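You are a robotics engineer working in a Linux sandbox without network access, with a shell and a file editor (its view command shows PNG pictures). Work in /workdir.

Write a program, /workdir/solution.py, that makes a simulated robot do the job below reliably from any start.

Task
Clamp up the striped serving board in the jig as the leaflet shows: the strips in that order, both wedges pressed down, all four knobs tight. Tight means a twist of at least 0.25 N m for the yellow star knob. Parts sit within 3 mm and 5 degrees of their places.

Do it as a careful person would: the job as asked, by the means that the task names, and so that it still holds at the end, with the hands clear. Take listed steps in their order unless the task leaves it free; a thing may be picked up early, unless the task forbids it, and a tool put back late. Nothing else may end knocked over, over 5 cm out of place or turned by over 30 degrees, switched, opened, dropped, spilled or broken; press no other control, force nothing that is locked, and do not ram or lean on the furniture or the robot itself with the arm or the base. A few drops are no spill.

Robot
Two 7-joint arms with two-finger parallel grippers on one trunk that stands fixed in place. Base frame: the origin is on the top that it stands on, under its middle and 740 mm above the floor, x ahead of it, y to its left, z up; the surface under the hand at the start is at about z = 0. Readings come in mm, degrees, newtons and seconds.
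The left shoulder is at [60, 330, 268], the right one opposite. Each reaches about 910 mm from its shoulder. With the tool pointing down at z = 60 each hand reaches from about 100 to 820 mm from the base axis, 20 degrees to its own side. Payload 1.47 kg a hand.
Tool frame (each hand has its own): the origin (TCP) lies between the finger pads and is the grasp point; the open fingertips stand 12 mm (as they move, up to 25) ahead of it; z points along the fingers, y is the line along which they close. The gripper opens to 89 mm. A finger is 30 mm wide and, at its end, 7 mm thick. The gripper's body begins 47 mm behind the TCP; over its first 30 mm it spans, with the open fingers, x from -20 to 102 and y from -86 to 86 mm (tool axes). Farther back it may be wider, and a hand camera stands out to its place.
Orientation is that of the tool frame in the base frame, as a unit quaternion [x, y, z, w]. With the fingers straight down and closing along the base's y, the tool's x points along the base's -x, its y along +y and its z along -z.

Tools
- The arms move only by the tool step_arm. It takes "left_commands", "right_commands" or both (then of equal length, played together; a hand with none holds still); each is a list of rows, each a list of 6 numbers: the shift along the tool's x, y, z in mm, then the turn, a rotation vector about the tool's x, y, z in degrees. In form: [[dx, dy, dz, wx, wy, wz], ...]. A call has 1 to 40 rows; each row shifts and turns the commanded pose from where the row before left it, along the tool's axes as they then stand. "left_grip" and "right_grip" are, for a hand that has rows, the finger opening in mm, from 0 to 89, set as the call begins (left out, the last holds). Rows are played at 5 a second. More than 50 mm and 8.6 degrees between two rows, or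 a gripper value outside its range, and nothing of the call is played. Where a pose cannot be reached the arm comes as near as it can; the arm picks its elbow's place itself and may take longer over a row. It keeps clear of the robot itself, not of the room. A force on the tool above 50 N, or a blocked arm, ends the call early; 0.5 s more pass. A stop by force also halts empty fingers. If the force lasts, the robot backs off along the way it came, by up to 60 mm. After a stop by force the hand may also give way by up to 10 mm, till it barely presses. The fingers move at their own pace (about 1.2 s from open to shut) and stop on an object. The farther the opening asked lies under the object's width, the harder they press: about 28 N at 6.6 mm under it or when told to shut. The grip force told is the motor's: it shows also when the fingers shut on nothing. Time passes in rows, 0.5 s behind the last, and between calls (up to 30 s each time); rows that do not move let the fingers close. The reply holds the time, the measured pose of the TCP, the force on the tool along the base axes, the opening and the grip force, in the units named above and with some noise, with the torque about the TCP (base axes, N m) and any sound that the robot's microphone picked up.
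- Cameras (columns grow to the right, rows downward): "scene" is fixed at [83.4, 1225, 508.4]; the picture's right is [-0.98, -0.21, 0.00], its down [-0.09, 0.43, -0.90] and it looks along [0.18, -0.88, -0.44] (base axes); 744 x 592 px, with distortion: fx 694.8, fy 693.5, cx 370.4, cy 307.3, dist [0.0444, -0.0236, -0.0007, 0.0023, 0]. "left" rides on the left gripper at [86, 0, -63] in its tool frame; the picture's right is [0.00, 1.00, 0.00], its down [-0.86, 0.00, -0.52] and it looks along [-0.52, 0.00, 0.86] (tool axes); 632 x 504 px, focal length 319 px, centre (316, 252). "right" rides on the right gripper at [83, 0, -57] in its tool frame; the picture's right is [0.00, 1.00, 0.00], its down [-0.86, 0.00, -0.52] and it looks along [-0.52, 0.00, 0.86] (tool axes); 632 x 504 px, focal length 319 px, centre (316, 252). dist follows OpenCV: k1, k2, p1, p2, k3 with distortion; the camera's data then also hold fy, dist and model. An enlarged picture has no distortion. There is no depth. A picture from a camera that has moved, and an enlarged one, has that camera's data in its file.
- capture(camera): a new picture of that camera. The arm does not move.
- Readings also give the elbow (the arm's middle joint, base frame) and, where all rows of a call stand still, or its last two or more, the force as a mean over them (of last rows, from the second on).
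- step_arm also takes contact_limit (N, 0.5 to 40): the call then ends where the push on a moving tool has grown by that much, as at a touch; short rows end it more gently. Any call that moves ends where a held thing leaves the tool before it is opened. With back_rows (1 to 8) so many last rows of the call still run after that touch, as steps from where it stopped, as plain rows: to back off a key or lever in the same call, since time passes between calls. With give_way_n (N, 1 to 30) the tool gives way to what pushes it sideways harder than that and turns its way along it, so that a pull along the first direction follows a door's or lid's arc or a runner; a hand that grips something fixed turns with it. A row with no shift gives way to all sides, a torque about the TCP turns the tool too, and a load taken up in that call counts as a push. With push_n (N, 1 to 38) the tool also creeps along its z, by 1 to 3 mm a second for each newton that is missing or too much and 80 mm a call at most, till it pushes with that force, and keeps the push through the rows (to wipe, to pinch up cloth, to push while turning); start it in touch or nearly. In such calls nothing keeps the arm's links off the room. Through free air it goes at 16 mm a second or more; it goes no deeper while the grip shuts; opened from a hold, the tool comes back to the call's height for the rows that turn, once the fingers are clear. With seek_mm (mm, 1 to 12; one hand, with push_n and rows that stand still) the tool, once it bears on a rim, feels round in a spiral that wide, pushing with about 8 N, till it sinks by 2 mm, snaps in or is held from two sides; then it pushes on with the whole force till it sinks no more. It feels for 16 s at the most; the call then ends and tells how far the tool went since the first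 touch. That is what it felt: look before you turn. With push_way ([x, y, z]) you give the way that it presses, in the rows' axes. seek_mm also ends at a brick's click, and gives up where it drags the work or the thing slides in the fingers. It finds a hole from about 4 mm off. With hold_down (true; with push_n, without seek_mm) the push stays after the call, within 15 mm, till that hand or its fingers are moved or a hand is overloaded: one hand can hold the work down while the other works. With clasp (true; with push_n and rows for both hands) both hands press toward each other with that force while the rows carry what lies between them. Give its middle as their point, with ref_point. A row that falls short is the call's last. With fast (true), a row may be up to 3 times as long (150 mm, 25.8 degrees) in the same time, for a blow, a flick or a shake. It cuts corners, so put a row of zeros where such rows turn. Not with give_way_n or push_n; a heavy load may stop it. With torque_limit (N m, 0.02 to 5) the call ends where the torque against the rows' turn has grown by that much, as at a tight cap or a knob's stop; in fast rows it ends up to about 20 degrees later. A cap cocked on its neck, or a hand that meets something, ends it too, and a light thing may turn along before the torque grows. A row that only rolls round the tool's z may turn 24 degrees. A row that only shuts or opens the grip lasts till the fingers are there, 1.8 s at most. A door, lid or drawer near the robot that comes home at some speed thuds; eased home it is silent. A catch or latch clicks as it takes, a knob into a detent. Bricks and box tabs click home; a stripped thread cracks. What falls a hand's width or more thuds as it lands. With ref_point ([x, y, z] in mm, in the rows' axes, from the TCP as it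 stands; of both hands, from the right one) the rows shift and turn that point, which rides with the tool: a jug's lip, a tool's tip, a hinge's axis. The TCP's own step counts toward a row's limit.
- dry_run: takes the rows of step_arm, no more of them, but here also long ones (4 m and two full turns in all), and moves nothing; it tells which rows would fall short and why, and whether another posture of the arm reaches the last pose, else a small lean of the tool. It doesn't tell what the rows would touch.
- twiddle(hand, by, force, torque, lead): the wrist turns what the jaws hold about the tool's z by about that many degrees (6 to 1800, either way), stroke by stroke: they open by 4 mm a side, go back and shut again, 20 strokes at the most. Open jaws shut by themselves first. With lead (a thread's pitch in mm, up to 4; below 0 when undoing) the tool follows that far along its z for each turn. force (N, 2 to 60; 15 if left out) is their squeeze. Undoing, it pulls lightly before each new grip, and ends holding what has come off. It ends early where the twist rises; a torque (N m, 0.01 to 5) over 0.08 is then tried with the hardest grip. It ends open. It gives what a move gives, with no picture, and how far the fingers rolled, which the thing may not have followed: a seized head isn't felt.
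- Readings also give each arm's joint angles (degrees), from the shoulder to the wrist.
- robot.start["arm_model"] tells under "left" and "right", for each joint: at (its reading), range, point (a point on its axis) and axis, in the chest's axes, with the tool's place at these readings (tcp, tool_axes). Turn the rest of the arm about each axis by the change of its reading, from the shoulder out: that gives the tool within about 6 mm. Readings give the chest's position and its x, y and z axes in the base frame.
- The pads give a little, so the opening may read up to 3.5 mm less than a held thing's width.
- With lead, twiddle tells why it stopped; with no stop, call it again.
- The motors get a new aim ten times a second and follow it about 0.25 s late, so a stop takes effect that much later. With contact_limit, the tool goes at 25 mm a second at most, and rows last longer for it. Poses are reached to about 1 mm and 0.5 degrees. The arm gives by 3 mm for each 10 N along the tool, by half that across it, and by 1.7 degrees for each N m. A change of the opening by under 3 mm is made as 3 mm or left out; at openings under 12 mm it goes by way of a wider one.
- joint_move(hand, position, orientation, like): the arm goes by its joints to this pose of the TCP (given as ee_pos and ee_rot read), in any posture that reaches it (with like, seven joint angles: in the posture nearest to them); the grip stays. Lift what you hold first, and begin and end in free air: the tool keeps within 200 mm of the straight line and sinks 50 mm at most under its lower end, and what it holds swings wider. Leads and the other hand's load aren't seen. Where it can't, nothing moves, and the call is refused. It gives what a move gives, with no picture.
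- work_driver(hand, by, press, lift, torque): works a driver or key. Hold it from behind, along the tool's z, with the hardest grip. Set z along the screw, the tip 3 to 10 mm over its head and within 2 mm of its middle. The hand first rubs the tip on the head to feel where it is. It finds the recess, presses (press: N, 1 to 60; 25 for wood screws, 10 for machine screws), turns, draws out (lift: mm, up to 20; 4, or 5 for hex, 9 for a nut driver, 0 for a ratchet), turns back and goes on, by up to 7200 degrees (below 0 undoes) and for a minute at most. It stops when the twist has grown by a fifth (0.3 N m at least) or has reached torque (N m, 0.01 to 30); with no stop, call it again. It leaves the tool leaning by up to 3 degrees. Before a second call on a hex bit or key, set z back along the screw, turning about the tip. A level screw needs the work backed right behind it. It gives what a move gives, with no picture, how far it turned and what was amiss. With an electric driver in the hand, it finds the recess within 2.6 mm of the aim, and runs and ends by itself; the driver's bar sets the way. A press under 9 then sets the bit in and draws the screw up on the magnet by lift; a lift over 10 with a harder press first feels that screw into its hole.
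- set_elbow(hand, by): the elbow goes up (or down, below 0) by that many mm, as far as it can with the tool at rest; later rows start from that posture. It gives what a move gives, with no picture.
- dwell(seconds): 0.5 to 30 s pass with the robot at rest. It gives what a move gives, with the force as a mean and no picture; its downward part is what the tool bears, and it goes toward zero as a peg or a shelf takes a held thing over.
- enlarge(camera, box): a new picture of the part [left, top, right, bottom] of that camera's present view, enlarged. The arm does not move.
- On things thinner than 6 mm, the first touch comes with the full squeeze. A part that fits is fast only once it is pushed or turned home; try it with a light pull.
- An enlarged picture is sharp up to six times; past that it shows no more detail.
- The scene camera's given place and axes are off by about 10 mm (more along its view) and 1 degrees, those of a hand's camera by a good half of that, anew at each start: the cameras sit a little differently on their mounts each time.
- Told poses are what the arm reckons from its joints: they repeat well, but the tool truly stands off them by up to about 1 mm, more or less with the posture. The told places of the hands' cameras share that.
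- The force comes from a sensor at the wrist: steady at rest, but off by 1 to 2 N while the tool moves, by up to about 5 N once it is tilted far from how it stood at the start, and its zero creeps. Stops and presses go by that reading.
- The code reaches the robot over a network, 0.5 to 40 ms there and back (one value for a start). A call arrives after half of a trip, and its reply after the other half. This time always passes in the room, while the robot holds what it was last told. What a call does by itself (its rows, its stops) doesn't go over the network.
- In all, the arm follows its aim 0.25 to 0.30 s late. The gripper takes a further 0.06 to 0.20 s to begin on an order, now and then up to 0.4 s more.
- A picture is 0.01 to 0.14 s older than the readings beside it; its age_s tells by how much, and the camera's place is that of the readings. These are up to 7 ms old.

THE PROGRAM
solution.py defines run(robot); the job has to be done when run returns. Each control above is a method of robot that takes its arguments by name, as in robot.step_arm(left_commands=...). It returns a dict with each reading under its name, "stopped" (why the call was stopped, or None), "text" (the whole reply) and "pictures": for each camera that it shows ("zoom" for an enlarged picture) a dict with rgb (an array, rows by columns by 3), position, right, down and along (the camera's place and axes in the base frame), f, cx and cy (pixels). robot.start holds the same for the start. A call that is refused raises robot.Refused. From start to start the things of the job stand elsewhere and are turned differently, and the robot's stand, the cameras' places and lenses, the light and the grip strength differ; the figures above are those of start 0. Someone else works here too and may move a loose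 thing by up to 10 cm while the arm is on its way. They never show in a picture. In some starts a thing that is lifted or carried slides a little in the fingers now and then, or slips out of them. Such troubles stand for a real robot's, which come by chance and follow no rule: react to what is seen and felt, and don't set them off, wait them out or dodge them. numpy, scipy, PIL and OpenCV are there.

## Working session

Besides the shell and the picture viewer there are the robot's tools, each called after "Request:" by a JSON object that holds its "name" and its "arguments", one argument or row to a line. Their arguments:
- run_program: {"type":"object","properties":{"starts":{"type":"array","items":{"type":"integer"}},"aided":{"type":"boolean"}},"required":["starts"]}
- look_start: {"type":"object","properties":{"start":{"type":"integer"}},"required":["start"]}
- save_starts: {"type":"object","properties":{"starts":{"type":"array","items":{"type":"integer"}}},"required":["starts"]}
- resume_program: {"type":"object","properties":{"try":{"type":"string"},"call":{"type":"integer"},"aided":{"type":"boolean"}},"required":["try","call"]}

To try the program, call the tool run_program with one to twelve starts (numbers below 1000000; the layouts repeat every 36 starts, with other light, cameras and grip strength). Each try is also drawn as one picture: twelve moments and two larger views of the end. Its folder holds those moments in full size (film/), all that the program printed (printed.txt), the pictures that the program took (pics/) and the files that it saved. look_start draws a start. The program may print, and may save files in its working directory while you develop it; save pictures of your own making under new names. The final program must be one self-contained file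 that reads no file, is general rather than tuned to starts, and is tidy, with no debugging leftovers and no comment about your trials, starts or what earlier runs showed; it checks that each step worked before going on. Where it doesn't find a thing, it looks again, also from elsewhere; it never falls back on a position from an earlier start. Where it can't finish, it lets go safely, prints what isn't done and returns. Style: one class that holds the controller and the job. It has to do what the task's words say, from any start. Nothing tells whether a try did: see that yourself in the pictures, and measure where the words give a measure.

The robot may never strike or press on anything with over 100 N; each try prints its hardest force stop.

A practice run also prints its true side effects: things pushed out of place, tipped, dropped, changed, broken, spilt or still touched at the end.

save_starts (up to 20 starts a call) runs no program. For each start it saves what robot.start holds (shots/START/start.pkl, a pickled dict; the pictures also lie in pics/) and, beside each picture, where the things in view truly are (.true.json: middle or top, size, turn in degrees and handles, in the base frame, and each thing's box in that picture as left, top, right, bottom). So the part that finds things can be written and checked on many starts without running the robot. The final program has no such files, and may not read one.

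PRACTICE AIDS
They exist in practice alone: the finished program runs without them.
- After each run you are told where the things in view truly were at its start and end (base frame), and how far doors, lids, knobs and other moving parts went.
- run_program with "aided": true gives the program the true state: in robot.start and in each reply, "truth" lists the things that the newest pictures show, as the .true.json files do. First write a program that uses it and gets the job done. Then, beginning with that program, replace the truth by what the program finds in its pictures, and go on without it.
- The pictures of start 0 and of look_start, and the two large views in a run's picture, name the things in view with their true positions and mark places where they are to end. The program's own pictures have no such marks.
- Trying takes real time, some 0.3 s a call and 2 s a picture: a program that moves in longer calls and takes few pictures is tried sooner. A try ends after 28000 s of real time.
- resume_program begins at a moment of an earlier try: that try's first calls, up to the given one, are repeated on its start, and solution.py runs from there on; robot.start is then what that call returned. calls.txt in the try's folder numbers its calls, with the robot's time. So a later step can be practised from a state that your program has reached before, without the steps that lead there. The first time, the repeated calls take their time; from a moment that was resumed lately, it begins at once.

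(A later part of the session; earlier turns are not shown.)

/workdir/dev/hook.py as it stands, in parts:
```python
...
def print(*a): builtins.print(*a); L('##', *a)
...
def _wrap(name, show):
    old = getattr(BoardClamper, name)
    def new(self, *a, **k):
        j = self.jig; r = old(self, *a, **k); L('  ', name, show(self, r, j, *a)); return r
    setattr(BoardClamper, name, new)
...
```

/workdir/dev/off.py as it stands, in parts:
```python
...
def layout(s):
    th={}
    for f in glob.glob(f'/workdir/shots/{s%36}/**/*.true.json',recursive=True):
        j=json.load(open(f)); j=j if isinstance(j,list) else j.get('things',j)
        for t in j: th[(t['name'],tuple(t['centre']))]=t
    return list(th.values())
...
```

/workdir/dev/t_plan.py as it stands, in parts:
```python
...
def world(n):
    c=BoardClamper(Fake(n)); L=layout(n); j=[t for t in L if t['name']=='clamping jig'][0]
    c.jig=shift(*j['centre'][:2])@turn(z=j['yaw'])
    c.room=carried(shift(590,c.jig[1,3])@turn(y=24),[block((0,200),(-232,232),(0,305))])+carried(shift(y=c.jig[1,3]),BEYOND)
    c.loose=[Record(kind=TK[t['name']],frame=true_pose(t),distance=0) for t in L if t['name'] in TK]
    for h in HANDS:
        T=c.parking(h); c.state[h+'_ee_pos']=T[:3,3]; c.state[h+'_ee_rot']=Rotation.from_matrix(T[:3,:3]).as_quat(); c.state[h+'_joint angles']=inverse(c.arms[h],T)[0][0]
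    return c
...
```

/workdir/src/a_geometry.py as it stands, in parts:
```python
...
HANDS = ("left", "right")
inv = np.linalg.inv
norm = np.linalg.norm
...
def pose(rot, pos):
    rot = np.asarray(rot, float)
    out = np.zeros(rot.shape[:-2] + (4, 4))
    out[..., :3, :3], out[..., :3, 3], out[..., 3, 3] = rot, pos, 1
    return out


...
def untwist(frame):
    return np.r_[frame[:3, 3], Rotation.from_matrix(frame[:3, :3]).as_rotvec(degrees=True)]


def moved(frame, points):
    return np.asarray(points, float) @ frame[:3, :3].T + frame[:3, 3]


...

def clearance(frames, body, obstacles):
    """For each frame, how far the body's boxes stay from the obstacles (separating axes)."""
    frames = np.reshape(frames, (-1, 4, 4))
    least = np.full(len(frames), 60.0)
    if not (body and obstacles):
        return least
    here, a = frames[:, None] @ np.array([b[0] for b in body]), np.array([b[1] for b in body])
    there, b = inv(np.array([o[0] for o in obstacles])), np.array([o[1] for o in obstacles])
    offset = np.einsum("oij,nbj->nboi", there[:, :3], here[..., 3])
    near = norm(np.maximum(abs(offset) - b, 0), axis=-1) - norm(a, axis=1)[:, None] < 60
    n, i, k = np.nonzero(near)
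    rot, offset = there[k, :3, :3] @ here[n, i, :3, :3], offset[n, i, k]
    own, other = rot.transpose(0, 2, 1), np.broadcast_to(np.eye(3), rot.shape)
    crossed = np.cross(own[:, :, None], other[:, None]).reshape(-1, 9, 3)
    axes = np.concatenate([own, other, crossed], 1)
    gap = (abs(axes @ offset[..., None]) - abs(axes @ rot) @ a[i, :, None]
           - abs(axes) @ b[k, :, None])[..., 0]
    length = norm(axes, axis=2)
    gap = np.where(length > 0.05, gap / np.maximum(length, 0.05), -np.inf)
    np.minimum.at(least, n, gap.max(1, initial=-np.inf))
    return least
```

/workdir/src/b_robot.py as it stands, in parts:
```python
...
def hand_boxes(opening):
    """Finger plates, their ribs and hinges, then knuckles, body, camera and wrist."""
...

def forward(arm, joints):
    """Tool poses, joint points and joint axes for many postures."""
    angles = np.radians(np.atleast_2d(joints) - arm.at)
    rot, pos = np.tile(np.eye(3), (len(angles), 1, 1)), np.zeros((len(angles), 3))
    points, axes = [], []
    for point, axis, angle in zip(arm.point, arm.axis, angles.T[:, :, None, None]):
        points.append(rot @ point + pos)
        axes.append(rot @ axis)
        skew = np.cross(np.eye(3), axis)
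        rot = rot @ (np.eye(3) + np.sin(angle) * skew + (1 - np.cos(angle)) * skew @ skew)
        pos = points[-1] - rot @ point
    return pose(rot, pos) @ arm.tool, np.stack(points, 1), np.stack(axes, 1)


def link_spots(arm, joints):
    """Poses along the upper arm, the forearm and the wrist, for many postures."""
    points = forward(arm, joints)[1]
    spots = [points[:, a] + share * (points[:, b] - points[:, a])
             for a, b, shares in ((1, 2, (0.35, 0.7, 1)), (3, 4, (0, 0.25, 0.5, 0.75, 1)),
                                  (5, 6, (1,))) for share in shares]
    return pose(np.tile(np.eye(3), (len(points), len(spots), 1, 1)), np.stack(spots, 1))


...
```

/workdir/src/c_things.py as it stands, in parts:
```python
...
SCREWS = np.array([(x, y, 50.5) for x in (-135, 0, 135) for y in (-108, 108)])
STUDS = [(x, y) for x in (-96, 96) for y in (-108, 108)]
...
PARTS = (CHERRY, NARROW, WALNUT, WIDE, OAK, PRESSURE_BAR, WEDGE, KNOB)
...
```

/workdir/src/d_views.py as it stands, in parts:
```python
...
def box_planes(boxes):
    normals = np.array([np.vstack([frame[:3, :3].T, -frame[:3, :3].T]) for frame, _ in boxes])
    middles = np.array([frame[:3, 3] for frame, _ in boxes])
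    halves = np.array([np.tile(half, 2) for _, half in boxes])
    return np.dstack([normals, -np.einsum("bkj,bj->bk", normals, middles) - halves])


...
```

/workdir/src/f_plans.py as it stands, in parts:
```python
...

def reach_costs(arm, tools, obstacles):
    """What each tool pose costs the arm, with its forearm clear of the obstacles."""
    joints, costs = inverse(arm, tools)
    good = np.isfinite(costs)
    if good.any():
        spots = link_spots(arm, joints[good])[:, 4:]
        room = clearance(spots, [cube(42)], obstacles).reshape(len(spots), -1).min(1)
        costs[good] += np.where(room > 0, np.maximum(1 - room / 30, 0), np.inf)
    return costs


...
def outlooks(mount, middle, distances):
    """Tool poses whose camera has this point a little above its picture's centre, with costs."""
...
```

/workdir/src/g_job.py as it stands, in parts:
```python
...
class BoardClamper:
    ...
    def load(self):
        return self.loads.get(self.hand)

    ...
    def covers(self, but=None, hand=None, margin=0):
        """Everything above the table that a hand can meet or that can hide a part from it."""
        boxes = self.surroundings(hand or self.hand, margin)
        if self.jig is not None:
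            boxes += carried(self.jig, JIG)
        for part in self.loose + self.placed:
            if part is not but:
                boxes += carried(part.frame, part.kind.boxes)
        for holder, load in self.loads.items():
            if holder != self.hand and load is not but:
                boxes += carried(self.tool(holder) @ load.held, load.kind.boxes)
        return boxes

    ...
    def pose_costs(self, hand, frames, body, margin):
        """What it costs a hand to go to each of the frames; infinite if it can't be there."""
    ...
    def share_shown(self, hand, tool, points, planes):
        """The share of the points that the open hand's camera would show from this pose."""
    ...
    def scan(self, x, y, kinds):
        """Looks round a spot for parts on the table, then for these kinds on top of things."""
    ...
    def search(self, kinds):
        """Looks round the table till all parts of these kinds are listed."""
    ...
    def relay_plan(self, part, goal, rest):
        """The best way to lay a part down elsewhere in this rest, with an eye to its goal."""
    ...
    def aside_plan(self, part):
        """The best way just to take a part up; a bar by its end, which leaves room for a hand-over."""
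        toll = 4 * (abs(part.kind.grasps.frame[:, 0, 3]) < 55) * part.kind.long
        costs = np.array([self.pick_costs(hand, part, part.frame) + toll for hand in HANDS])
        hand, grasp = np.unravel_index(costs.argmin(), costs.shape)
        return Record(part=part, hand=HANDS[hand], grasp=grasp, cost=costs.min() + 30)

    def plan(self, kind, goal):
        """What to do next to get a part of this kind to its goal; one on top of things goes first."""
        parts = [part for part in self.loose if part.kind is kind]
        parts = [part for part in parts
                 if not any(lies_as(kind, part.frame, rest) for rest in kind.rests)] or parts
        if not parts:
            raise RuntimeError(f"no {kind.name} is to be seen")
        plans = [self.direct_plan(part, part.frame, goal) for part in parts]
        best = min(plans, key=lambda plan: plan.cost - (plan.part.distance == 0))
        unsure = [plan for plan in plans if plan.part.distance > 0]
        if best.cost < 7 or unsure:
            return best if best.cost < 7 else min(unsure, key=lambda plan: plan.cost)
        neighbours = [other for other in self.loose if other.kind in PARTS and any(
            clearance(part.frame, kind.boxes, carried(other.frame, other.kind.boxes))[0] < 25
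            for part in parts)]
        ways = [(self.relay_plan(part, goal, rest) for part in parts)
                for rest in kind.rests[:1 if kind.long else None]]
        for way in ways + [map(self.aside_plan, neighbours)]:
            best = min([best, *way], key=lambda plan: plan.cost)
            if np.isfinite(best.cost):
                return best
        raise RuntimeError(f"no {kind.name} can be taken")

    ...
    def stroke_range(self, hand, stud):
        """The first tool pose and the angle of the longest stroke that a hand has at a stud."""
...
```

```bash
cd /workdir; cat dev/hook.py dev/build.sh dev/t_plan.py dev/off.py dev/lg.sh
```

```text
# ---- development hook (not part of the final program)
import pickle, time, sys, os, traceback, builtins
np.set_printoptions(suppress=True, precision=1, linewidth=200)
_log = open('log.txt', 'w'); _n = [0, 0]; _t0 = time.time()
def L(*a): builtins.print(*a, file=_log, flush=True)
def print(*a): builtins.print(*a); L('##', *a)
def _who():
    f = sys._getframe(2); out = []
    while f and len(out) < 12:
        if f.f_code.co_name in BoardClamper.__dict__ and f.f_code.co_name not in ('play', 'call', 'work', 'attempt', 'move'): out.append(f.f_code.co_name)
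        f = f.f_back
    return '<'.join(out[:4])
_call = BoardClamper.call
def call(self, control, **k):
    _n[0] += 1; who = _who(); h = self.hand; err = None
    try: out = _call(self, control, **k)
    except RuntimeError as e: err = e; out = None; L(_n[0], 'EXC', e)
    r = self.state
    if out == 'refused': L(_n[0], 'REFUSED', control, who, k.get('position')); return out
    S = self.state; rows = k.get(h + '_commands', [])
    opts = {a: b for a, b in k.items() if not a.endswith('_commands') and a not in ('camera', 'hand', 'orientation', 'like', 'position', 'ref_point')}
    if control == 'dry_run':
        if 'every row' not in r['text']: L(_n[0], 'dry', who, r['text'][:330].replace('\n', ' '))
    elif control != 'capture':
        extra = ' | '.join(l for l in r['text'].split('\n') if not l.startswith(('left_', 'right_', 'chest', 'time_s', 'left joints', 'right joints', 'stopped', 'stops so')))
        L(_n[0], '%.0f/%.0f' % (S['time_s'], time.time() - _t0), h[0], control[:4], who, len(rows), opts or '', 'p', S[h + '_ee_pos'], 'F', S[h + '_contact_force'], 'T%.2f' % S[h + '_torque'][2], 'o', S[h + '_opening'], 'q', np.int32(S[h + '_joint angles']), (r.get('stopped') or '')[:110], extra[:250])
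    if err: raise err
    return out
BoardClamper.call = call
_look = BoardClamper.look
def look(self):
    v = _look(self); _n[1] += 1; v.n = _n[0]; os.makedirs('v', exist_ok=True)
    L(_n[0], 'LOOK', sys._getframe(1).f_code.co_name, sys._getframe(2).f_code.co_name)
    cv2.imwrite('v/%04d.png' % v.n, v.rgb[..., ::-1])
    lite = lambda P: [(KINDS.index(p.kind), p.frame) for p in P]
    pickle.dump(dict(tool=v.tool, mount=self.mounts[self.hand], hand=self.hand, opening=v.opening, jig=self.jig, loose=lite(self.loose), placed=lite(self.placed),
                     load=self.load and (KINDS.index(self.load.kind), self.load.held), who=sys._getframe(1).f_code.co_name + '<' + sys._getframe(2).f_code.co_name, truth=self.state.get('truth')), open('v/%04d.pkl' % v.n, 'wb'))
    return v
BoardClamper.look = look
_fit = fit_part
def fit_part(kind, frame, *a, **k):
    f = _fit(kind, frame, *a, **k); who = sys._getframe(1).f_code.co_name
    if who in ('pick', 'see_load', 'sits'): L('   fit', who, kind.name, '%.2f %.2f' % (f.score, f.agreement), untwist(inv(frame) @ f.frame))
    return f
def _wrap(name, show):
    old = getattr(BoardClamper, name)
    def new(self, *a, **k):
        j = self.jig; r = old(self, *a, **k); L('  ', name, show(self, r, j, *a)); return r
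    setattr(BoardClamper, name, new)
_ls = lambda s: ' '.join('%s(%.0f,%.0f,%.0f)' % (p.kind.name[:4], *p.frame[:3, 3]) for p in s.loose)
_wrap('track_jig', lambda s, r, j, *a: (r, untwist(inv(j) @ s.jig)[[0, 1, 5]]))
_wrap('calibrate', lambda s, r, j, *a: (untwist(s.mounts[s.hand]), untwist(s.jig)))
_wrap('survey', lambda s, r, j, *a: (_ls(s), [k.name for k in s.missing(KINDS)], s.room[0][0][:3, 3]))
_wrap('inspect', lambda s, r, j, *a: _ls(s))
_wrap('track_load', lambda s, r, j, *a: untwist(s.load.held))
_wrap('feel', lambda s, r, j, *a: '%.1f' % r)
_wrap('plan', lambda s, r, j, *a: (r.part.kind.name, r.part.frame[:3, 3], r.hand, round(float(r.cost), 1), r.spot is not None and r.spot[:3, 3], untwist(r.part.kind.grasps.frame[r.grasp])))
_att = BoardClamper.attempt
def attempt(self, name, step, *a):
    L('==== %s %s call %d' % (name, a, _n[0]))
    lite = lambda P: [dict(vars(p), kind=KINDS.index(p.kind)) for p in P]
    pickle.dump(dict(start=self.robot.start, hand=self.hand, jig=self.jig, mounts=self.mounts, room=self.room, loose=lite(self.loose), placed=lite(self.placed), k=self._k, knobs=self.knobs, setbacks=self.setbacks), open('state_%d.pkl' % _n[0], 'wb'))
    self._k += 1
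    if STOP is not None and self._k > STOP: raise SystemExit
    return _att(self, name, step, *a)
BoardClamper.attempt = attempt
def run(robot):
    class R:
        def __getattr__(s, n): return getattr(robot, n)
    r = R(); st = None
    if RESUME.endswith('.pkl'):
        st = pickle.load(open(RESUME, 'rb')); r.start = st['start']; _n[0] = int(RESUME.split('_')[-1][:-4])
    c = BoardClamper(r); c._k = 0
    if st:
        c.state.update(robot.start); c._k = st['k']
        for a in ('hand', 'jig', 'mounts', 'room', 'knobs', 'setbacks'): setattr(c, a, st.get(a, getattr(c, a)))
        for a in ('loose', 'placed'): setattr(c, a, [Record(**dict(p, kind=KINDS[p['kind']])) for p in st[a]])
        steps = c.steps()[st['k']:]; c.steps = lambda: steps
    try: c.work()
    except SystemExit: pass
    except Exception: print(traceback.format_exc())
    L('END', time.time() - _t0)
#!/bin/bash
# build.sh final | build.sh [STOP [RESUME]]
cd /workdir
cat src/[a-z]_*.py > solution.py
if [ "$1" != final ]; then printf '\nSTOP = %s\nRESUME = "/workdir/%s"\n' "${1:-None}" "$2" >> solution.py; cat dev/hook.py >> solution.py; fi
python3 -c "import ast;ast.parse(open('solution.py').read())"
"""offline: plan every layout from its true places"""
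exec(open('/workdir/dev/off.py').read())
class Fake:
    Refused=ValueError
    def __init__(s,n): s.start=pickle.load(open(f'/workdir/shots/{n}/start.pkl','rb'))
def world(n):
    c=BoardClamper(Fake(n)); L=layout(n); j=[t for t in L if t['name']=='clamping jig'][0]
    c.jig=shift(*j['centre'][:2])@turn(z=j['yaw'])
    c.room=carried(shift(590,c.jig[1,3])@turn(y=24),[block((0,200),(-232,232),(0,305))])+carried(shift(y=c.jig[1,3]),BEYOND)
    c.loose=[Record(kind=TK[t['name']],frame=true_pose(t),distance=0) for t in L if t['name'] in TK]
    for h in HANDS:
        T=c.parking(h); c.state[h+'_ee_pos']=T[:3,3]; c.state[h+'_ee_rot']=Rotation.from_matrix(T[:3,:3]).as_quat(); c.state[h+'_joint angles']=inverse(c.arms[h],T)[0][0]
    return c
def goals():
    G=[];b=FENCE
    for k in STRIPS: b-=k.size[1]; g=shift(0,b+k.size[1]/2,40.5); G.append((k,shift(y=-18)@g,g))
    g=shift(0,b-10,40); G.append((PRESSURE_BAR,shift(y=-6)@g,g))
    G+=[(WEDGE,shift(x,-79.5,62),shift(x,-78.5,58)) for x in GUIDES]
    G+=[(OAK,)+(shift(x,0,62)@turn(z=90),)*2 for x in(-96,96)]
    G+=[(KNOB,shift(*s,90),shift(*s,82)) for s in STUDS]
    return G
if __name__=='__main__':
  for n in list(map(int,sys.argv[1:])) or range(36):
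    c=world(n); out=[]; t0=time.time()
    for k,g,end in goals():
        if not any(p.kind is k for p in c.loose): out.append('-')
        else:
            try:
                p=c.plan(k,g); c.hand=p.hand; c.forget(p.part)
                T=p.part.frame@k.grasps.frame[p.grasp]; tilt=np.degrees(np.arccos(-min(1,T[2,2]) if T[2,2]>-1 else 1))
                out.append('%s%s%.0f'%(p.hand[0],'' if hasattr(p,'twin') else 'RELAY' if hasattr(p,'spot') else 'ASIDE',p.cost)+('/%.0f'%tilt if tilt>1 else ''))
            except RuntimeError: out.append('FAIL%s%s'%(k.name,[p.frame[:2,3].tolist() for p in c.loose if p.kind is k]))
        c.placed.append(Record(kind=k,frame=c.jig@end))
    print(n,' '.join(out),'%.0fs'%(time.time()-t0),flush=True)
"""offline helpers: exec the source pieces, load saved views"""
import glob,pickle,sys,time,numpy as np
np.set_printoptions(suppress=True,precision=2,linewidth=170)
SRC=''.join(open(f).read() for f in sorted(glob.glob('/workdir/src/[a-z]_*.py')))
exec(compile(SRC,'solution_src','exec'),globals())
TK={'cherry strip':CHERRY,'narrow maple strip':NARROW,'walnut strip':WALNUT,'wide maple strip':WIDE,'oak clamping bar':OAK,'pressure bar':PRESSURE_BAR,'wedge':WEDGE,'yellow star knob':KNOB,'wedge stand':STAND}
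def true_pose(t):
    k=TK[t['name']]; c=np.array(t['centre']); a=t['yaw']
    if k is OAK: a+=90
    if k is PRESSURE_BAR: c=c-[0,0,10]
    T=shift(*c)@turn(z=a)@turn(x=t['tilt'] if k is WEDGE else 0)
    if k in (CHERRY,NARROW,WALNUT,WIDE) and T[2,3]==13: T[2,3]=12.5
    return T
def truth_of(V):
    th={}
    for v in V:
        for t in v['truth'] or []: th[(t['name'],tuple(t['centre']))]=t
    return list(th.values())
STARTS=(4,6,11,13,15,16,24,27,32,34)
def load(s): return pickle.load(open(f'/workdir/runs/008_start{s}/views.pkl','rb'))
def calibrated(s):
    """views with mounts fitted on all of a start's pictures"""
    C=pickle.load(open('/workdir/dev/mounts.pkl','rb')); V=load(s); out=[]; jig=None
    for h in HANDS:
        vs=[make_view(v['pic'],v['tool'],C[s,h],v['opening']) for v in V if v['hand']==h]
        jig,m,n=fit_screws(vs,C[s,h,'jig'],C[s,h],6)
        for w,v in zip(vs,[v for v in V if v['hand']==h]): w.tag=v['tag']; w.hand=h
        out+=vs
    return out,jig,truth_of(V)
import json
def layout(s):
    th={}
    for f in glob.glob(f'/workdir/shots/{s%36}/**/*.true.json',recursive=True):
        j=json.load(open(f)); j=j if isinstance(j,list) else j.get('things',j)
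        for t in j: th[(t['name'],tuple(t['centre']))]=t
    return list(th.values())
def draw(v,fits,scale=2,covers=[]):
    im=cv2.resize(v.rgb[...,::-1],None,fx=scale,fy=scale,interpolation=cv2.INTER_CUBIC)
    for k,T in fits:
        p,n,_=silhouette(k,T,v,box_planes(own_hand(v)+covers))
        for u in (project(v,p)+.5)*scale-.5: cv2.circle(im,tuple(int(round(x*16)) for x in u),16,(255,255,0),-1,cv2.LINE_AA,4)
    return im
#!/bin/bash
# lg.sh run from to [all]
F='reach<travel\|LOOK'; [ -n "$4" ] && F='zzzz'
sed -n "$2,$3p" /workdir/runs/$1/log.txt | grep -v "$F" | sed 's/step //; s/stopped in row/SR/; s/the force on the tool changed by as much as was asked.*/TOUCH/; s/; the commanded pose is now the measured one//; s/  */ /g; s/, /,/g; s/_limit//; s/\(\.[0-9]\)[0-9]\{3,\}/\1/g' | cut -c1-${W:-230}
```

```bash
kill -- -$(cat /tmp/bash_jobs.1000/940e8f5831fd/pid); cd /workdir; python3 - <<'E'
exec(open('dev/off.py').read())
for n in (0,3,6):
    print(n)
    for t in layout(n): print('  ',t['name'],t['centre'],t.get('size'),t['yaw'],t.get('tilt'))
E
```

```text
0
   clamping jig [387.0, 200.0, 40.0] [300.0, 246.0, 79.0] -90.0 0
   cherry strip [368.0, 503.0, 13.0] [250.0, 24.0, 25.0] 4.0 0
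   narrow maple strip [416.0, 10.0, 13.0] [250.0, 14.0, 25.0] -1.0 0
   walnut strip [483.0, 406.0, 13.0] [250.0, 18.0, 25.0] 0.0 0
   wide maple strip [432.0, 579.0, 13.0] [250.0, 28.0, 25.0] -9.0 0
   walnut strip [274.0, 700.0, 13.0] [250.0, 18.0, 25.0] -20.0 0
   narrow maple strip [357.0, 449.0, 13.0] [250.0, 14.0, 25.0] 0.0 0
   cherry strip [412.0, -58.0, 13.0] [250.0, 24.0, 25.0] -2.0 0
   pressure bar [389.0, -115.0, 22.0] [250.0, 20.0, 44.0] 5.0 0
   wedge [163.0, 21.0, 7.0] [24.0, 23.0, 60.0] 20.0 82
   oak clamping bar [347.0, -175.0, 9.0] [28.0, 248.0, 18.0] 89.0 0
   wedge [104.0, -1.0, 7.0] [24.0, 23.0, 60.0] -24.0 82
   oak clamping bar [449.0, -289.0, 9.0] [28.0, 248.0, 18.0] -112.0 0
   yellow star knob [140.0, 117.0, 11.0] [38.0, 36.0, 22.0] 166.0 0
   yellow star knob [212.0, 339.0, 11.0] [38.0, 36.0, 22.0] -106.0 0
   yellow star knob [215.0, -39.0, 11.0] [38.0, 36.0, 22.0] 39.0 0
3
   clamping jig [387.0, 150.0, 40.0] [300.0, 246.0, 79.0] -90.0 0
   cherry strip [345.0, 452.0, 13.0] [250.0, 24.0, 25.0] 3.0 0
   narrow maple strip [398.0, -32.0, 13.0] [250.0, 14.0, 25.0] 5.0 0
   walnut strip [342.0, 350.0, 13.0] [250.0, 18.0, 25.0] 2.0 0
   wide maple strip [446.0, 524.0, 13.0] [250.0, 28.0, 25.0] 8.0 0
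   walnut strip [371.0, 600.0, 13.0] [250.0, 18.0, 25.0] 177.0 0
   narrow maple strip [273.0, 389.0, 13.0] [250.0, 14.0, 25.0] 178.0 0
   cherry strip [400.0, -91.0, 13.0] [250.0, 24.0, 25.0] 5.0 0
   pressure bar [356.0, -159.0, 22.0] [250.0, 20.0, 44.0] -6.0 0
   wedge [184.0, 214.0, 7.0] [24.0, 23.0, 60.0] -54.0 82
   oak clamping bar [432.0, -217.0, 9.0] [28.0, 248.0, 18.0] -87.0 0
   wedge [115.0, -160.0, 7.0] [24.0, 23.0, 60.0] -139.0 82
   oak clamping bar [316.0, -318.0, 9.0] [28.0, 248.0, 18.0] -79.0 0
   yellow star knob [160.0, 310.0, 11.0] [38.0, 36.0, 22.0] 22.0 0
   yellow star knob [56.0, 154.0, 11.0] [38.0, 36.0, 22.0] 51.0 0
   yellow star knob [157.0, 119.0, 11.0] [38.0, 36.0, 22.0] -130.0 0
6
   clamping jig [387.0, -150.0, 40.0] [300.0, 246.0, 79.0] -90.0 0
   cherry strip [446.0, 321.0, 13.0] [250.0, 24.0, 25.0] -162.0 0
   narrow maple strip [399.0, -353.0, 13.0] [250.0, 14.0, 25.0] 8.0 0
   walnut strip [398.0, 51.0, 13.0] [250.0, 18.0, 25.0] 5.0 0
   wide maple strip [429.0, 188.0, 13.0] [250.0, 28.0, 25.0] 0.0 0
   walnut strip [123.0, 134.0, 13.0] [250.0, 18.0, 25.0] 97.0 0
   narrow maple strip [384.0, 127.0, 13.0] [250.0, 14.0, 25.0] -4.0 0
   cherry strip [327.0, -405.0, 13.0] [250.0, 24.0, 25.0] 0.0 0
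   pressure bar [523.0, -452.0, 22.0] [250.0, 20.0, 44.0] -177.0 0
   wedge [139.0, -204.0, 7.0] [24.0, 23.0, 60.0] 56.0 82
   oak clamping bar [366.0, -686.0, 9.0] [28.0, 248.0, 18.0] -91.0 0
   wedge [215.0, -162.0, 7.0] [24.0, 23.0, 60.0] 0.0 82
   oak clamping bar [291.0, -568.0, 9.0] [28.0, 248.0, 18.0] -102.0 0
   yellow star knob [176.0, -62.0, 11.0] [38.0, 36.0, 22.0] 139.0 0
   yellow star knob [213.0, 73.0, 11.0] [38.0, 36.0, 22.0] -93.0 0
   yellow star knob [53.0, -248.0, 11.0] [38.0, 36.0, 22.0] -162.0 0
```

View /workdir/start0/pics/000_scene.png

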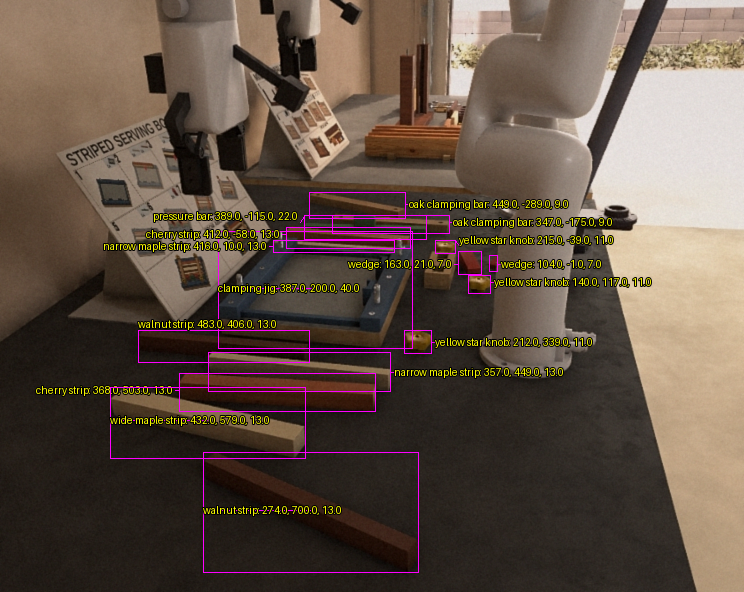

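```bash
cd /workdir; python3 - <<'E'
exec(open('dev/off.py').read())
from collections import Counter
print(Counter((t['name'],t.get('tilt'),t['centre'][2]) for n in range(36) for t in layout(n)))
for n in range(36):
    L=layout(n); print(n,[t['centre'][:2] for t in L if t['name']=='clamping jig'],[ (t['centre'][:2],t['yaw']) for t in L if t['name']=='wedge stand'], len(L))
E
```

```text
Counter({('yellow star knob', 0, 11.0): 109, ('cherry strip', 0, 13.0): 72, ('narrow maple strip', 0, 13.0): 72, ('walnut strip', 0, 13.0): 72, ('oak clamping bar', 0, 9.0): 70, ('wedge', 82, 7.0): 68, ('clamping jig', 0, 40.0): 36, ('wide maple strip', 0, 13.0): 36, ('pressure bar', 0, 22.0): 36, ('serving board leaflet', 0, 133.0): 2, ('wedge', 0, 30.0): 2, ('wedge stand', 0, 15.0): 1})
0 [[387.0, 200.0]] [] 16
1 [[427.0, 17.0]] [] 16
2 [[387.0, 150.0]] [] 16
3 [[387.0, 150.0]] [] 16
4 [[426.0, 217.0]] [] 16
5 [[433.0, 197.0]] [] 16
6 [[387.0, -150.0]] [] 16
7 [[435.0, 141.0]] [] 16
8 [[438.0, 166.0]] [] 16
9 [[387.0, -50.0]] [] 16
10 [[387.0, 50.0]] [] 16
11 [[417.0, -13.0]] [] 16
12 [[387.0, 150.0]] [] 16
13 [[412.0, -157.0]] [] 16
14 [[430.0, -75.0]] [] 16
15 [[387.0, -250.0]] [] 16
16 [[387.0, 50.0]] [] 16
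17 [[387.0, 50.0]] [] 16
18 [[387.0, -50.0]] [] 16
19 [[387.0, 50.0]] [] 16
20 [[429.0, 248.0]] [] 16
21 [[387.0, 250.0]] [([210.0, 125.0], -90.0)] 16
22 [[387.0, 50.0]] [] 16
23 [[448.0, 11.0]] [] 16
24 [[435.0, -59.0]] [] 16
25 [[450.0, 2.0]] [] 16
26 [[387.0, 150.0]] [] 16
27 [[440.0, 232.0]] [] 16
28 [[426.0, -32.0]] [] 16
29 [[387.0, -50.0]] [] 16
30 [[387.0, -50.0]] [] 16
31 [[387.0, -50.0]] [] 16
32 [[319.0, -17.0]] [] 16
33 [[421.0, -47.0]] [] 16
34 [[437.0, 297.0]] [] 16
35 [[387.0, -50.0]] [] 16
```

```bash
cd /workdir; python3 - <<'E'
s=open('src/g_job.py').read()
old=s[s.index("        ways = [(self.relay_plan(part, goal, rest) for part in parts)"):s.index("        raise RuntimeError(f\"no {kind.name} can be taken\")")]
new='''        for rest in kind.rests[:1 if kind.long else None]:
            best = cheapest([best] + [self.relay_plan(part, goal, rest) for part in parts])
            if np.isfinite(best.cost):
                return best
        best = cheapest([best] + [self.aside_plan(part) for part in neighbours])
        if np.isfinite(best.cost):
            return best
'''
s=s.replace(old,new)
open('src/g_job.py','w').write(s)
s=open('src/f_plans.py').read()
s=s.replace('''def reach_costs(''','''def cheapest(plans):
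    return min(plans, key=lambda plan: plan.cost)


def reach_costs(''',1)
open('src/f_plans.py','w').write(s)
E
cat > /tmp/prof.py <<'E'
import sys
sys.argv=['x','0']
import cProfile,pstats
src=open('/workdir/dev/t_plan.py').read()
cProfile.runctx(src,{'__name__':'__main__'},None,'/tmp/prof.out')
pstats.Stats('/tmp/prof.out').sort_stats('cumtime').print_stats(22)
E
python3 /tmp/prof.py | cut -c1-150 | tail -40
```

```text
0 l1 l1 l1 l1 l1 l1 l1 l0 lRELAY7/7 rRELAY9/23 l1 r1 l1 rRELAY3 lRELAY9/45 - 88s
Wed Dec 30 21:31:05 2026    /tmp/prof.out

         43197513 function calls (43180982 primitive calls) in 89.819 seconds

   Ordered by: cumulative time
   List reduced from 2556 to 22 due to restriction <22>

   ncalls  tottime  percall  cumtime  percall filename:lineno(function)
    516/1    0.008    0.000   89.846   89.846 {built-in method builtins.exec}
       15    0.001    0.000   88.093    5.873 solution_src:1348(plan)
      532    0.172    0.000   76.972    0.145 solution_src:765(grasp_costs)
       64    0.008    0.000   68.800    1.075 solution_src:1299(direct_plan)
        6    0.003    0.000   57.431    9.572 solution_src:1324(relay_plan)
      140    0.023    0.000   48.111    0.344 solution_src:1281(pick_costs)
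      874    6.397    0.007   46.434    0.053 solution_src:204(inverse)
      705    0.032    0.000   43.255    0.061 solution_src:754(reach_costs)
     4501    9.105    0.002   38.256    0.008 solution_src:101(clearance)
    41499    9.738    0.000   25.688    0.001 solution_src:160(forward)
      128    0.031    0.000   25.038    0.196 solution_src:1285(place_costs)
     3704    0.128    0.000   24.470    0.007 solution_src:773(<genexpr>)
    43840   14.287    0.000   14.287    0.000 {built-in method numpy._core._multiarray_umath.c_einsum}
   403331    8.457    0.000    8.457    0.000 {method 'reduce' of 'numpy.ufunc' objects}
      304    0.009    0.000    6.023    0.020 solution_src:907(surroundings)
      280    0.002    0.000    5.703    0.020 solution_src:931(obstacles)
```

```bash
cd /workdir; python3 - <<'E'
s=open('src/a_geometry.py').read()
old=s[s.index("    here, a = frames[:, None] @"):s.index("    rot, offset = there[k")]
new='''    here, a = frames[:, None] @ np.array([b[0] for b in body]), np.array([b[1] for b in body])
    there, b = inv(np.array([o[0] for o in obstacles])), np.array([o[1] for o in obstacles])
    offset = (here[..., 3] @ there[:, :3].reshape(-1, 4).T).reshape(len(frames), len(a), -1, 3)
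    near = np.maximum(abs(offset) - b, 0) ** 2 @ np.ones(3) < (norm(a, axis=1)[:, None] + least[0]) ** 2
    n, i, k = np.nonzero(near)
'''
s=s.replace(old,new)
s=s.replace('''def clearance(frames, body, obstacles):
    """For each frame, how far the body's boxes stay from the obstacles (separating axes)."""
    frames = np.reshape(frames, (-1, 4, 4))
    least = np.full(len(frames), 60.0)
    if not (body and obstacles):''','''def clearance(frames, body, obstacles, enough=30.0):
    """For each frame, how far the body's boxes stay from the obstacles (separating axes)."""
    frames = np.reshape(frames, (-1, 4, 4))
    least = np.full(len(frames), enough)
    if not (len(frames) and obstacles):''').replace("+ least[0]) ** 2","+ enough) ** 2")
open('src/a_geometry.py','w').write(s)
s=open('src/b_robot.py').read()
old=s[s.index("def forward(arm, joints):"):s.index("def link_spots")]
new='''def forward(arm, joints):
    """Tool poses, joint points and joint axes for many postures."""
    angles = np.radians(np.atleast_2d(joints) - arm.at)[..., None, None]
    skew = np.cross(np.eye(3), arm.axis[:, None])
    rot = np.eye(3) + np.sin(angles) * skew + (1 - np.cos(angles)) * (skew @ skew)
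    links = pose(rot, arm.point - (rot @ arm.point[..., None])[..., 0])
    for k in range(1, 7):
        links[:, k] = links[:, k - 1] @ links[:, k]
    rot = links[..., :3, :3]
    return (links[:, 6] @ arm.tool, (rot @ arm.point[..., None])[..., 0] + links[..., :3, 3],
            (rot @ arm.axis[..., None])[..., 0])


'''
s=s.replace(old,new)
open('src/b_robot.py','w').write(s)
E
grep -n "clearance(" src/*.py | cut -c1-170; python3 /tmp/prof.py | cut -c1-130 | tail -34 | head -24
```

```text
src/a_geometry.py:101:def clearance(frames, body, obstacles, enough=30.0):
src/c_things.py:71:        free = clearance(frames, hand_boxes(width + 8), boxes) > 1
src/f_plans.py:30:        room = clearance(spots, [cube(42)], obstacles).reshape(len(spots), -1).min(1)
src/f_plans.py:42:        shut = clearance(tools[some], hand_boxes(width), obstacles)
src/f_plans.py:43:        low, near, high = (clearance(withdrawn(tools[some], height), hand_boxes(width + spare),
src/f_plans.py:65:    room = clearance(frames, body, obstacles)
src/g_job.py:141:                    if (clearance(forward(arm, postures)[0], body, obstacles).min() > margin
src/g_job.py:142:                            and clearance(link_spots(arm, postures)[:, 4:], [cube(36)], obstacles).min() > 0):
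src/g_job.py:196:        costs = np.where(clearance(frames, body, obstacles) > margin, 0.0, np.inf)
src/g_job.py:370:        if part.score < 0.68 or clearance(part.frame, part.kind.boxes, solid)[0] < -6:
src/g_job.py:503:        room = clearance(frames, part.kind.boxes, self.covers(part, margin=SELF_MARGIN))
src/g_job.py:550:            clearance(part.frame, kind.boxes, carried(other.frame, other.kind.boxes))[0] < 25
src/g_job.py:567:        room = clearance(withdrawn(part.frame @ grasp, 8), hand_boxes(width + 7),
src/g_job.py:749:        room = clearance(tools, hand_boxes(54), self.surroundings(hand, SELF_MARGIN))
0 l1 l1 l1 l1 l1 l1 l1 l0 lRELAY7/7 rRELAY9/23 l1 r1 l1 rRELAY3 lRELAY9/45 - 44s
Wed Dec 30 21:32:07 2026    /tmp/prof.out

         18390180 function calls (18373649 primitive calls) in 45.606 seconds

   Ordered by: cumulative time
   List reduced from 2556 to 22 due to restriction <22>

   ncalls  tottime  percall  cumtime  percall filename:lineno(function)
    516/1    0.007    0.000   45.629   45.629 {built-in method builtins.exec}
       15    0.001    0.000   43.969    2.931 solution_src:1347(plan)
      552    0.151    0.000   38.022    0.069 solution_src:764(grasp_costs)
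       68    0.010    0.000   34.133    0.502 solution_src:1298(direct_plan)
        6    0.003    0.000   28.942    4.824 solution_src:1323(relay_plan)
      894    5.757    0.006   28.459    0.032 solution_src:203(inverse)
      717    0.029    0.000   26.544    0.037 solution_src:753(reach_costs)
      148    0.022    0.000   23.610    0.160 solution_src:1280(pick_costs)
     4674    6.915    0.001   12.677    0.003 solution_src:101(clearance)
      136    0.030    0.000   12.291    0.090 solution_src:1284(place_costs)
    42464    5.442    0.000    8.594    0.000 solution_src:160(forward)
     3864    0.105    0.000    8.068    0.002 solution_src:772(<genexpr>)
      320    0.009    0.000    3.138    0.010 solution_src:906(surroundings)
```

```bash
cd /workdir; sed -i 's/def clearance(frames, body, obstacles, enough=30.0):/def clearance(frames, body, obstacles):/; s/least = np.full(len(frames), enough)/least = np.full(len(frames), 50.0)/; s/+ enough) \*\* 2/+ 50) ** 2/' src/a_geometry.py
export OMP_NUM_THREADS=1 OPENBLAS_NUM_THREADS=1
(python3 dev/t_plan.py $(seq 0 17) > /tmp/p0.txt 2>&1 &) ; (python3 dev/t_plan.py $(seq 18 35) > /tmp/p1.txt 2>&1 &)
python3 - <<'E'
s=open('dev/hook.py').read()
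s=s.replace("if who in ('pick', 'see_load', 'sits')","if who in ('take', 'check')")
s=s.replace("_wrap('track_load', lambda s, r, j, *a: untwist(s.load.held))\n","_wrap('take', lambda s, r, j, *a: untwist(s.load.held))\n")
s=s.replace("r.spot is not None and r.spot[:3, 3], untwist","'direct' if hasattr(r, 'twin') else r.spot[:3, 3] if hasattr(r, 'spot') else 'aside', untwist")
s=s.replace("""    if control == 'dry_run':
        if 'every row' not in r['text']: L(_n[0], 'dry', who, r['text'][:330].replace('\\n', ' '))
    elif control""","    if control")
s=s.replace("""    class R:
        def __getattr__(s, n): return getattr(robot, n)
""","""    class R:
        def __getattr__(s, n): return getattr(robot, n)
        def dry_run(s, **k):
            _n[0] += 1; r = robot.dry_run(**k); L(_n[0], 'dry', r['text'][:330].replace('\\n', ' ')); return r
""")
s=s.replace("knobs=self.knobs, setbacks","knobs=self.knobs, n=_n[0], setbacks")
open('dev/hook.py','w').write(s)
E
head -30 runs/019*/calls.txt | cut -c1-150 | head -20; grep -c dry runs/019*/calls.txt; grep -h dry runs/0[12]*/calls.txt | head -3 | cut -c1-200
```

```text
==> runs/019_start1/calls.txt <==
1 1.2 s step_arm
2 2.8 s step_arm
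3 4.5 s joint_move
4 6.2 s joint_move
5 7.8 s joint_move
6 9.6 s joint_move
7 11.3 s joint_move
8 13.0 s joint_move
9 15.7 s joint_move
10 17.6 s joint_move
11 17.6 s capture
12 19.4 s joint_move
13 19.4 s capture
14 21.9 s joint_move
15 23.9 s joint_move
16 23.9 s capture
17 25.4 s joint_move
18 27.7 s joint_move
19 27.7 s capture
runs/019_start1/calls.txt:0
runs/019_start2/calls.txt:0
runs/019_start3/calls.txt:0
runs/019_start5/calls.txt:0
runs/019_start7/calls.txt:0
runs/019_start8/calls.txt:0
3 2.2 s dry_run
5 10.1 s dry_run
7 17.7 s dry_run
```

```bash
cd /workdir; export OMP_NUM_THREADS=1; cat > dev/t_cal.py <<'E'
exec(open('/workdir/dev/t_plan.py').read().split("if __name__")[0])
for n in (34,21,15,13,32,25):
    c=world(n); out=[]
    for hand in HANDS:
        c.hand=hand
        screws=moved(c.jig, SCREWS + (0, 0, 2))
        frames = np.concatenate([outlooks(c.mounts[hand], screws.mean(0) + (0, aside, 0),(240, 320, 420))[0] for aside in (-130, 0, 130)])
        planes = box_planes(c.covers())
        frames = np.array([frame for frame, cost in zip(frames, c.pose_costs(hand, frames, hand_boxes(89), 40)) if cost < 4 and c.share_shown(hand, frame, screws, planes) > 0.8])
        out.append((len(frames),[c.stroke_range(hand,s)[1] for s in STUDS]))
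    print(n,c.jig[:2,3],out)
E
python3 dev/t_cal.py; cat /tmp/p0.txt /tmp/p1.txt
```

```text
34 [437. 297.] [(356, [288, 288, 324, 288]), (97, [0, 288, 0, 288])]
21 [387. 250.] [(340, [324, 288, 324, 288]), (127, [180, 0, 288, 288])]
15 [ 387. -250.] [(127, [288, 288, 180, 0]), (339, [324, 288, 324, 288])]
13 [ 412. -157.] [(193, [324, 0, 288, 288]), (337, [288, 288, 288, 324])]
32 [319. -17.] [(276, [288, 288, 288, 288]), (299, [288, 324, 288, 288])]
25 [450.   2.] [(290, [288, 288, 144, 144]), (287, [288, 288, 144, 144])]
18 l1 l1 l1 l1/15 l1 l2 r1 r0 lRELAY7/7 rRELAY7/8 r1 r2/15 r0 r1 rRELAY6/30 - 18s
```

```bash
cd /workdir; python3 - <<'E'
s=open('src/g_job.py').read()
s=s.replace("""        if self.jig is not None:
            self.scan(x, y, PARTS)
            self.search(PARTS)
""","""        if self.jig is not None:
            self.scan(np.clip(x, 130, 500), np.clip(y, *self.jig[1, 3] + (-500, 500)), PARTS)
            self.search(PARTS)
""").replace("*self.jig[1, 3] + (-500, 500)","self.jig[1, 3] - 500, self.jig[1, 3] + 500")
open('src/g_job.py','w').write(s)
E
dev/build.sh; sleep 240; cat /tmp/p0.txt /tmp/p1.txt
```

```text
0 l1 l1 l1 l1 l1 l1 l1 l0 lRELAY7/7 rRELAY9/23 l1 r1 l1 rRELAY3 lRELAY9/45 - 45s
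1 l1 l1 l1 l1 l1 l1 r1 r0 r5/52 rRELAY8/8 r1 r1 r0 r0 r0 - 15s
2 l1 l1 l1 l1/15 l1 l1 l1 l0 l4/37 r5/37 r1 r1 l1 rRELAY4 rRELAY4/15 - 19s
3 l1 l1 l1 l1 l2 l1/15 l1 l0 l5/37 lRELAY7/7 l1 r1 r1 rRELAY4 FAILknob[[160.0, 310.0]] FAILknob[[160.0, 310.0]] 23s
4 l1 l1 l1 l1 l1 l1/15 l1 l0 l4/37 rRELAY8/8 r1 r1 rRELAY4/15 lRELAY5/15 lRELAY6/30 - 26s
5 l1 l1 l1 l1 l1 l1 l1 l0 lRELAY8/7 - l1 r1 lRELAY7/30 rRELAY5/30 lRELAY6/30 - 27s
6 l1 l1 l1 l1 r1 r1 r1 r0 r5/37 lRELAY7/7 r1 r1 r0 r0 FAILknob[[53.0, -248.0]] FAILknob[[53.0, -248.0]] 24s
7 l1 l1 l1 l1 l1 l2 l1 l0 lRELAY8/8 rRELAY9/23 r1 r1 l1 rRELAY5/15 lRELAY5/30 - 26s
8 l1 l1 l1 l1 l1 l1 l1 l0 lRELAY7/7 rRELAY8/8 r1 r1 rRELAY4/15 lRELAY7/15 rRELAY6/30 - 33s
9 l1 l1 l1 l1 l1 l1/15 r1 r0 l5/37 lRELAY8/8 r1 r2/15 r0 r0 r2 - 16s
10 l1 l1 l1 l1 l1 l1 l1 l0 l4/37 rRELAY8/7 r1 r1 r0 r2 rRELAY4/15 - 15s
11 l2 l1 l1 l1 l2/15 r3/15 r2 r0 r4/37 - r1 r1 r-0 r0 r0 rRELAY6/30 14s
18 l1 l1 l1 l1/15 l1 l2 r1 r0 lRELAY7/7 rRELAY7/8 r1 r2/15 r0 r1 rRELAY6/30 - 18s
19 l1 l1 l1 l1/15 l1 l1 l1 r1 r4/37 rRELAY8/8 r1 r1 r0 r0 lRELAY5/30 - 20s
20 l1 l1 l1 l1 l1 l1 l1 l0 l4/37 lRELAY10/23 l1 l1 lRELAY4/15 lRELAY5/30 rRELAY6/30 - 31s
21 l1 l1 l1 l1 l1 l2/15 l1 l0 l5/37 rRELAY9/8 l1 l1 l0 rRELAY4 - - 15s
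22 l1 l1 l1 l1/15 l1 l1 l1 r1 rRELAY8/8 lRELAY8/7 r1 r1 r0 l1 lRELAY5/30 - 17s
23 l1 l1 l1 l1 l1 l1 l1 l0 l5/37 rRELAY8/8 r1 r1 r0 r0 l2 - 17s
24 l1 l1 l1 l1 l1 l1 r2 r0 r5/37 rRELAY28/45 r1 r1 r0 r0 rRELAY6/15 - 24s
25 l1 l1 l1 l1 l1 l1 l1 l0 r5/37 r5/37 r1 r1 r0 r0 rRELAY5/15 - 16s
26 l1 l1 l1 l1 l2 l1 l1 l0 l5/37 rRELAY9/23 r1 r1 l1 lRELAY5/15 rRELAY8/45 - 21s
27 l1 l1 l1 l1 l1 l1 l1 l0 r5/37 r5/37 r1 l1 l2 lRELAY6/30 lRELAY8/30 - 20s
28 l1/15 l1 l1/15 l1 l1 l1 r2 r0 r4/37 lRELAY7/8 r1 r1 r0 r2 r1 - 16s
29 l1/15 l1 l1 l1 l1 l1 l1 r1 r4/37 r5/37 r1 r1 r0 r0 r2 - 15s
30 l1 l1 l1 l1 l1 l1/15 r1 r0 r5/37 lRELAY9/8 r1 r1 r0 r0 lRELAY6/30 - 18s
31 l1 l1 l1 l1 l1 l1 l1/15 r1 r4/37 r5/37 r1 r1 r0 rRELAY4/15 rRELAY5/30 - 19s
32 l1/15 l1 l1 l1/15 r2 r2/15 r1 r0 r5/37 lRELAY7/7 r1 r1 r0 r0 lRELAY5/30 - 13s
```

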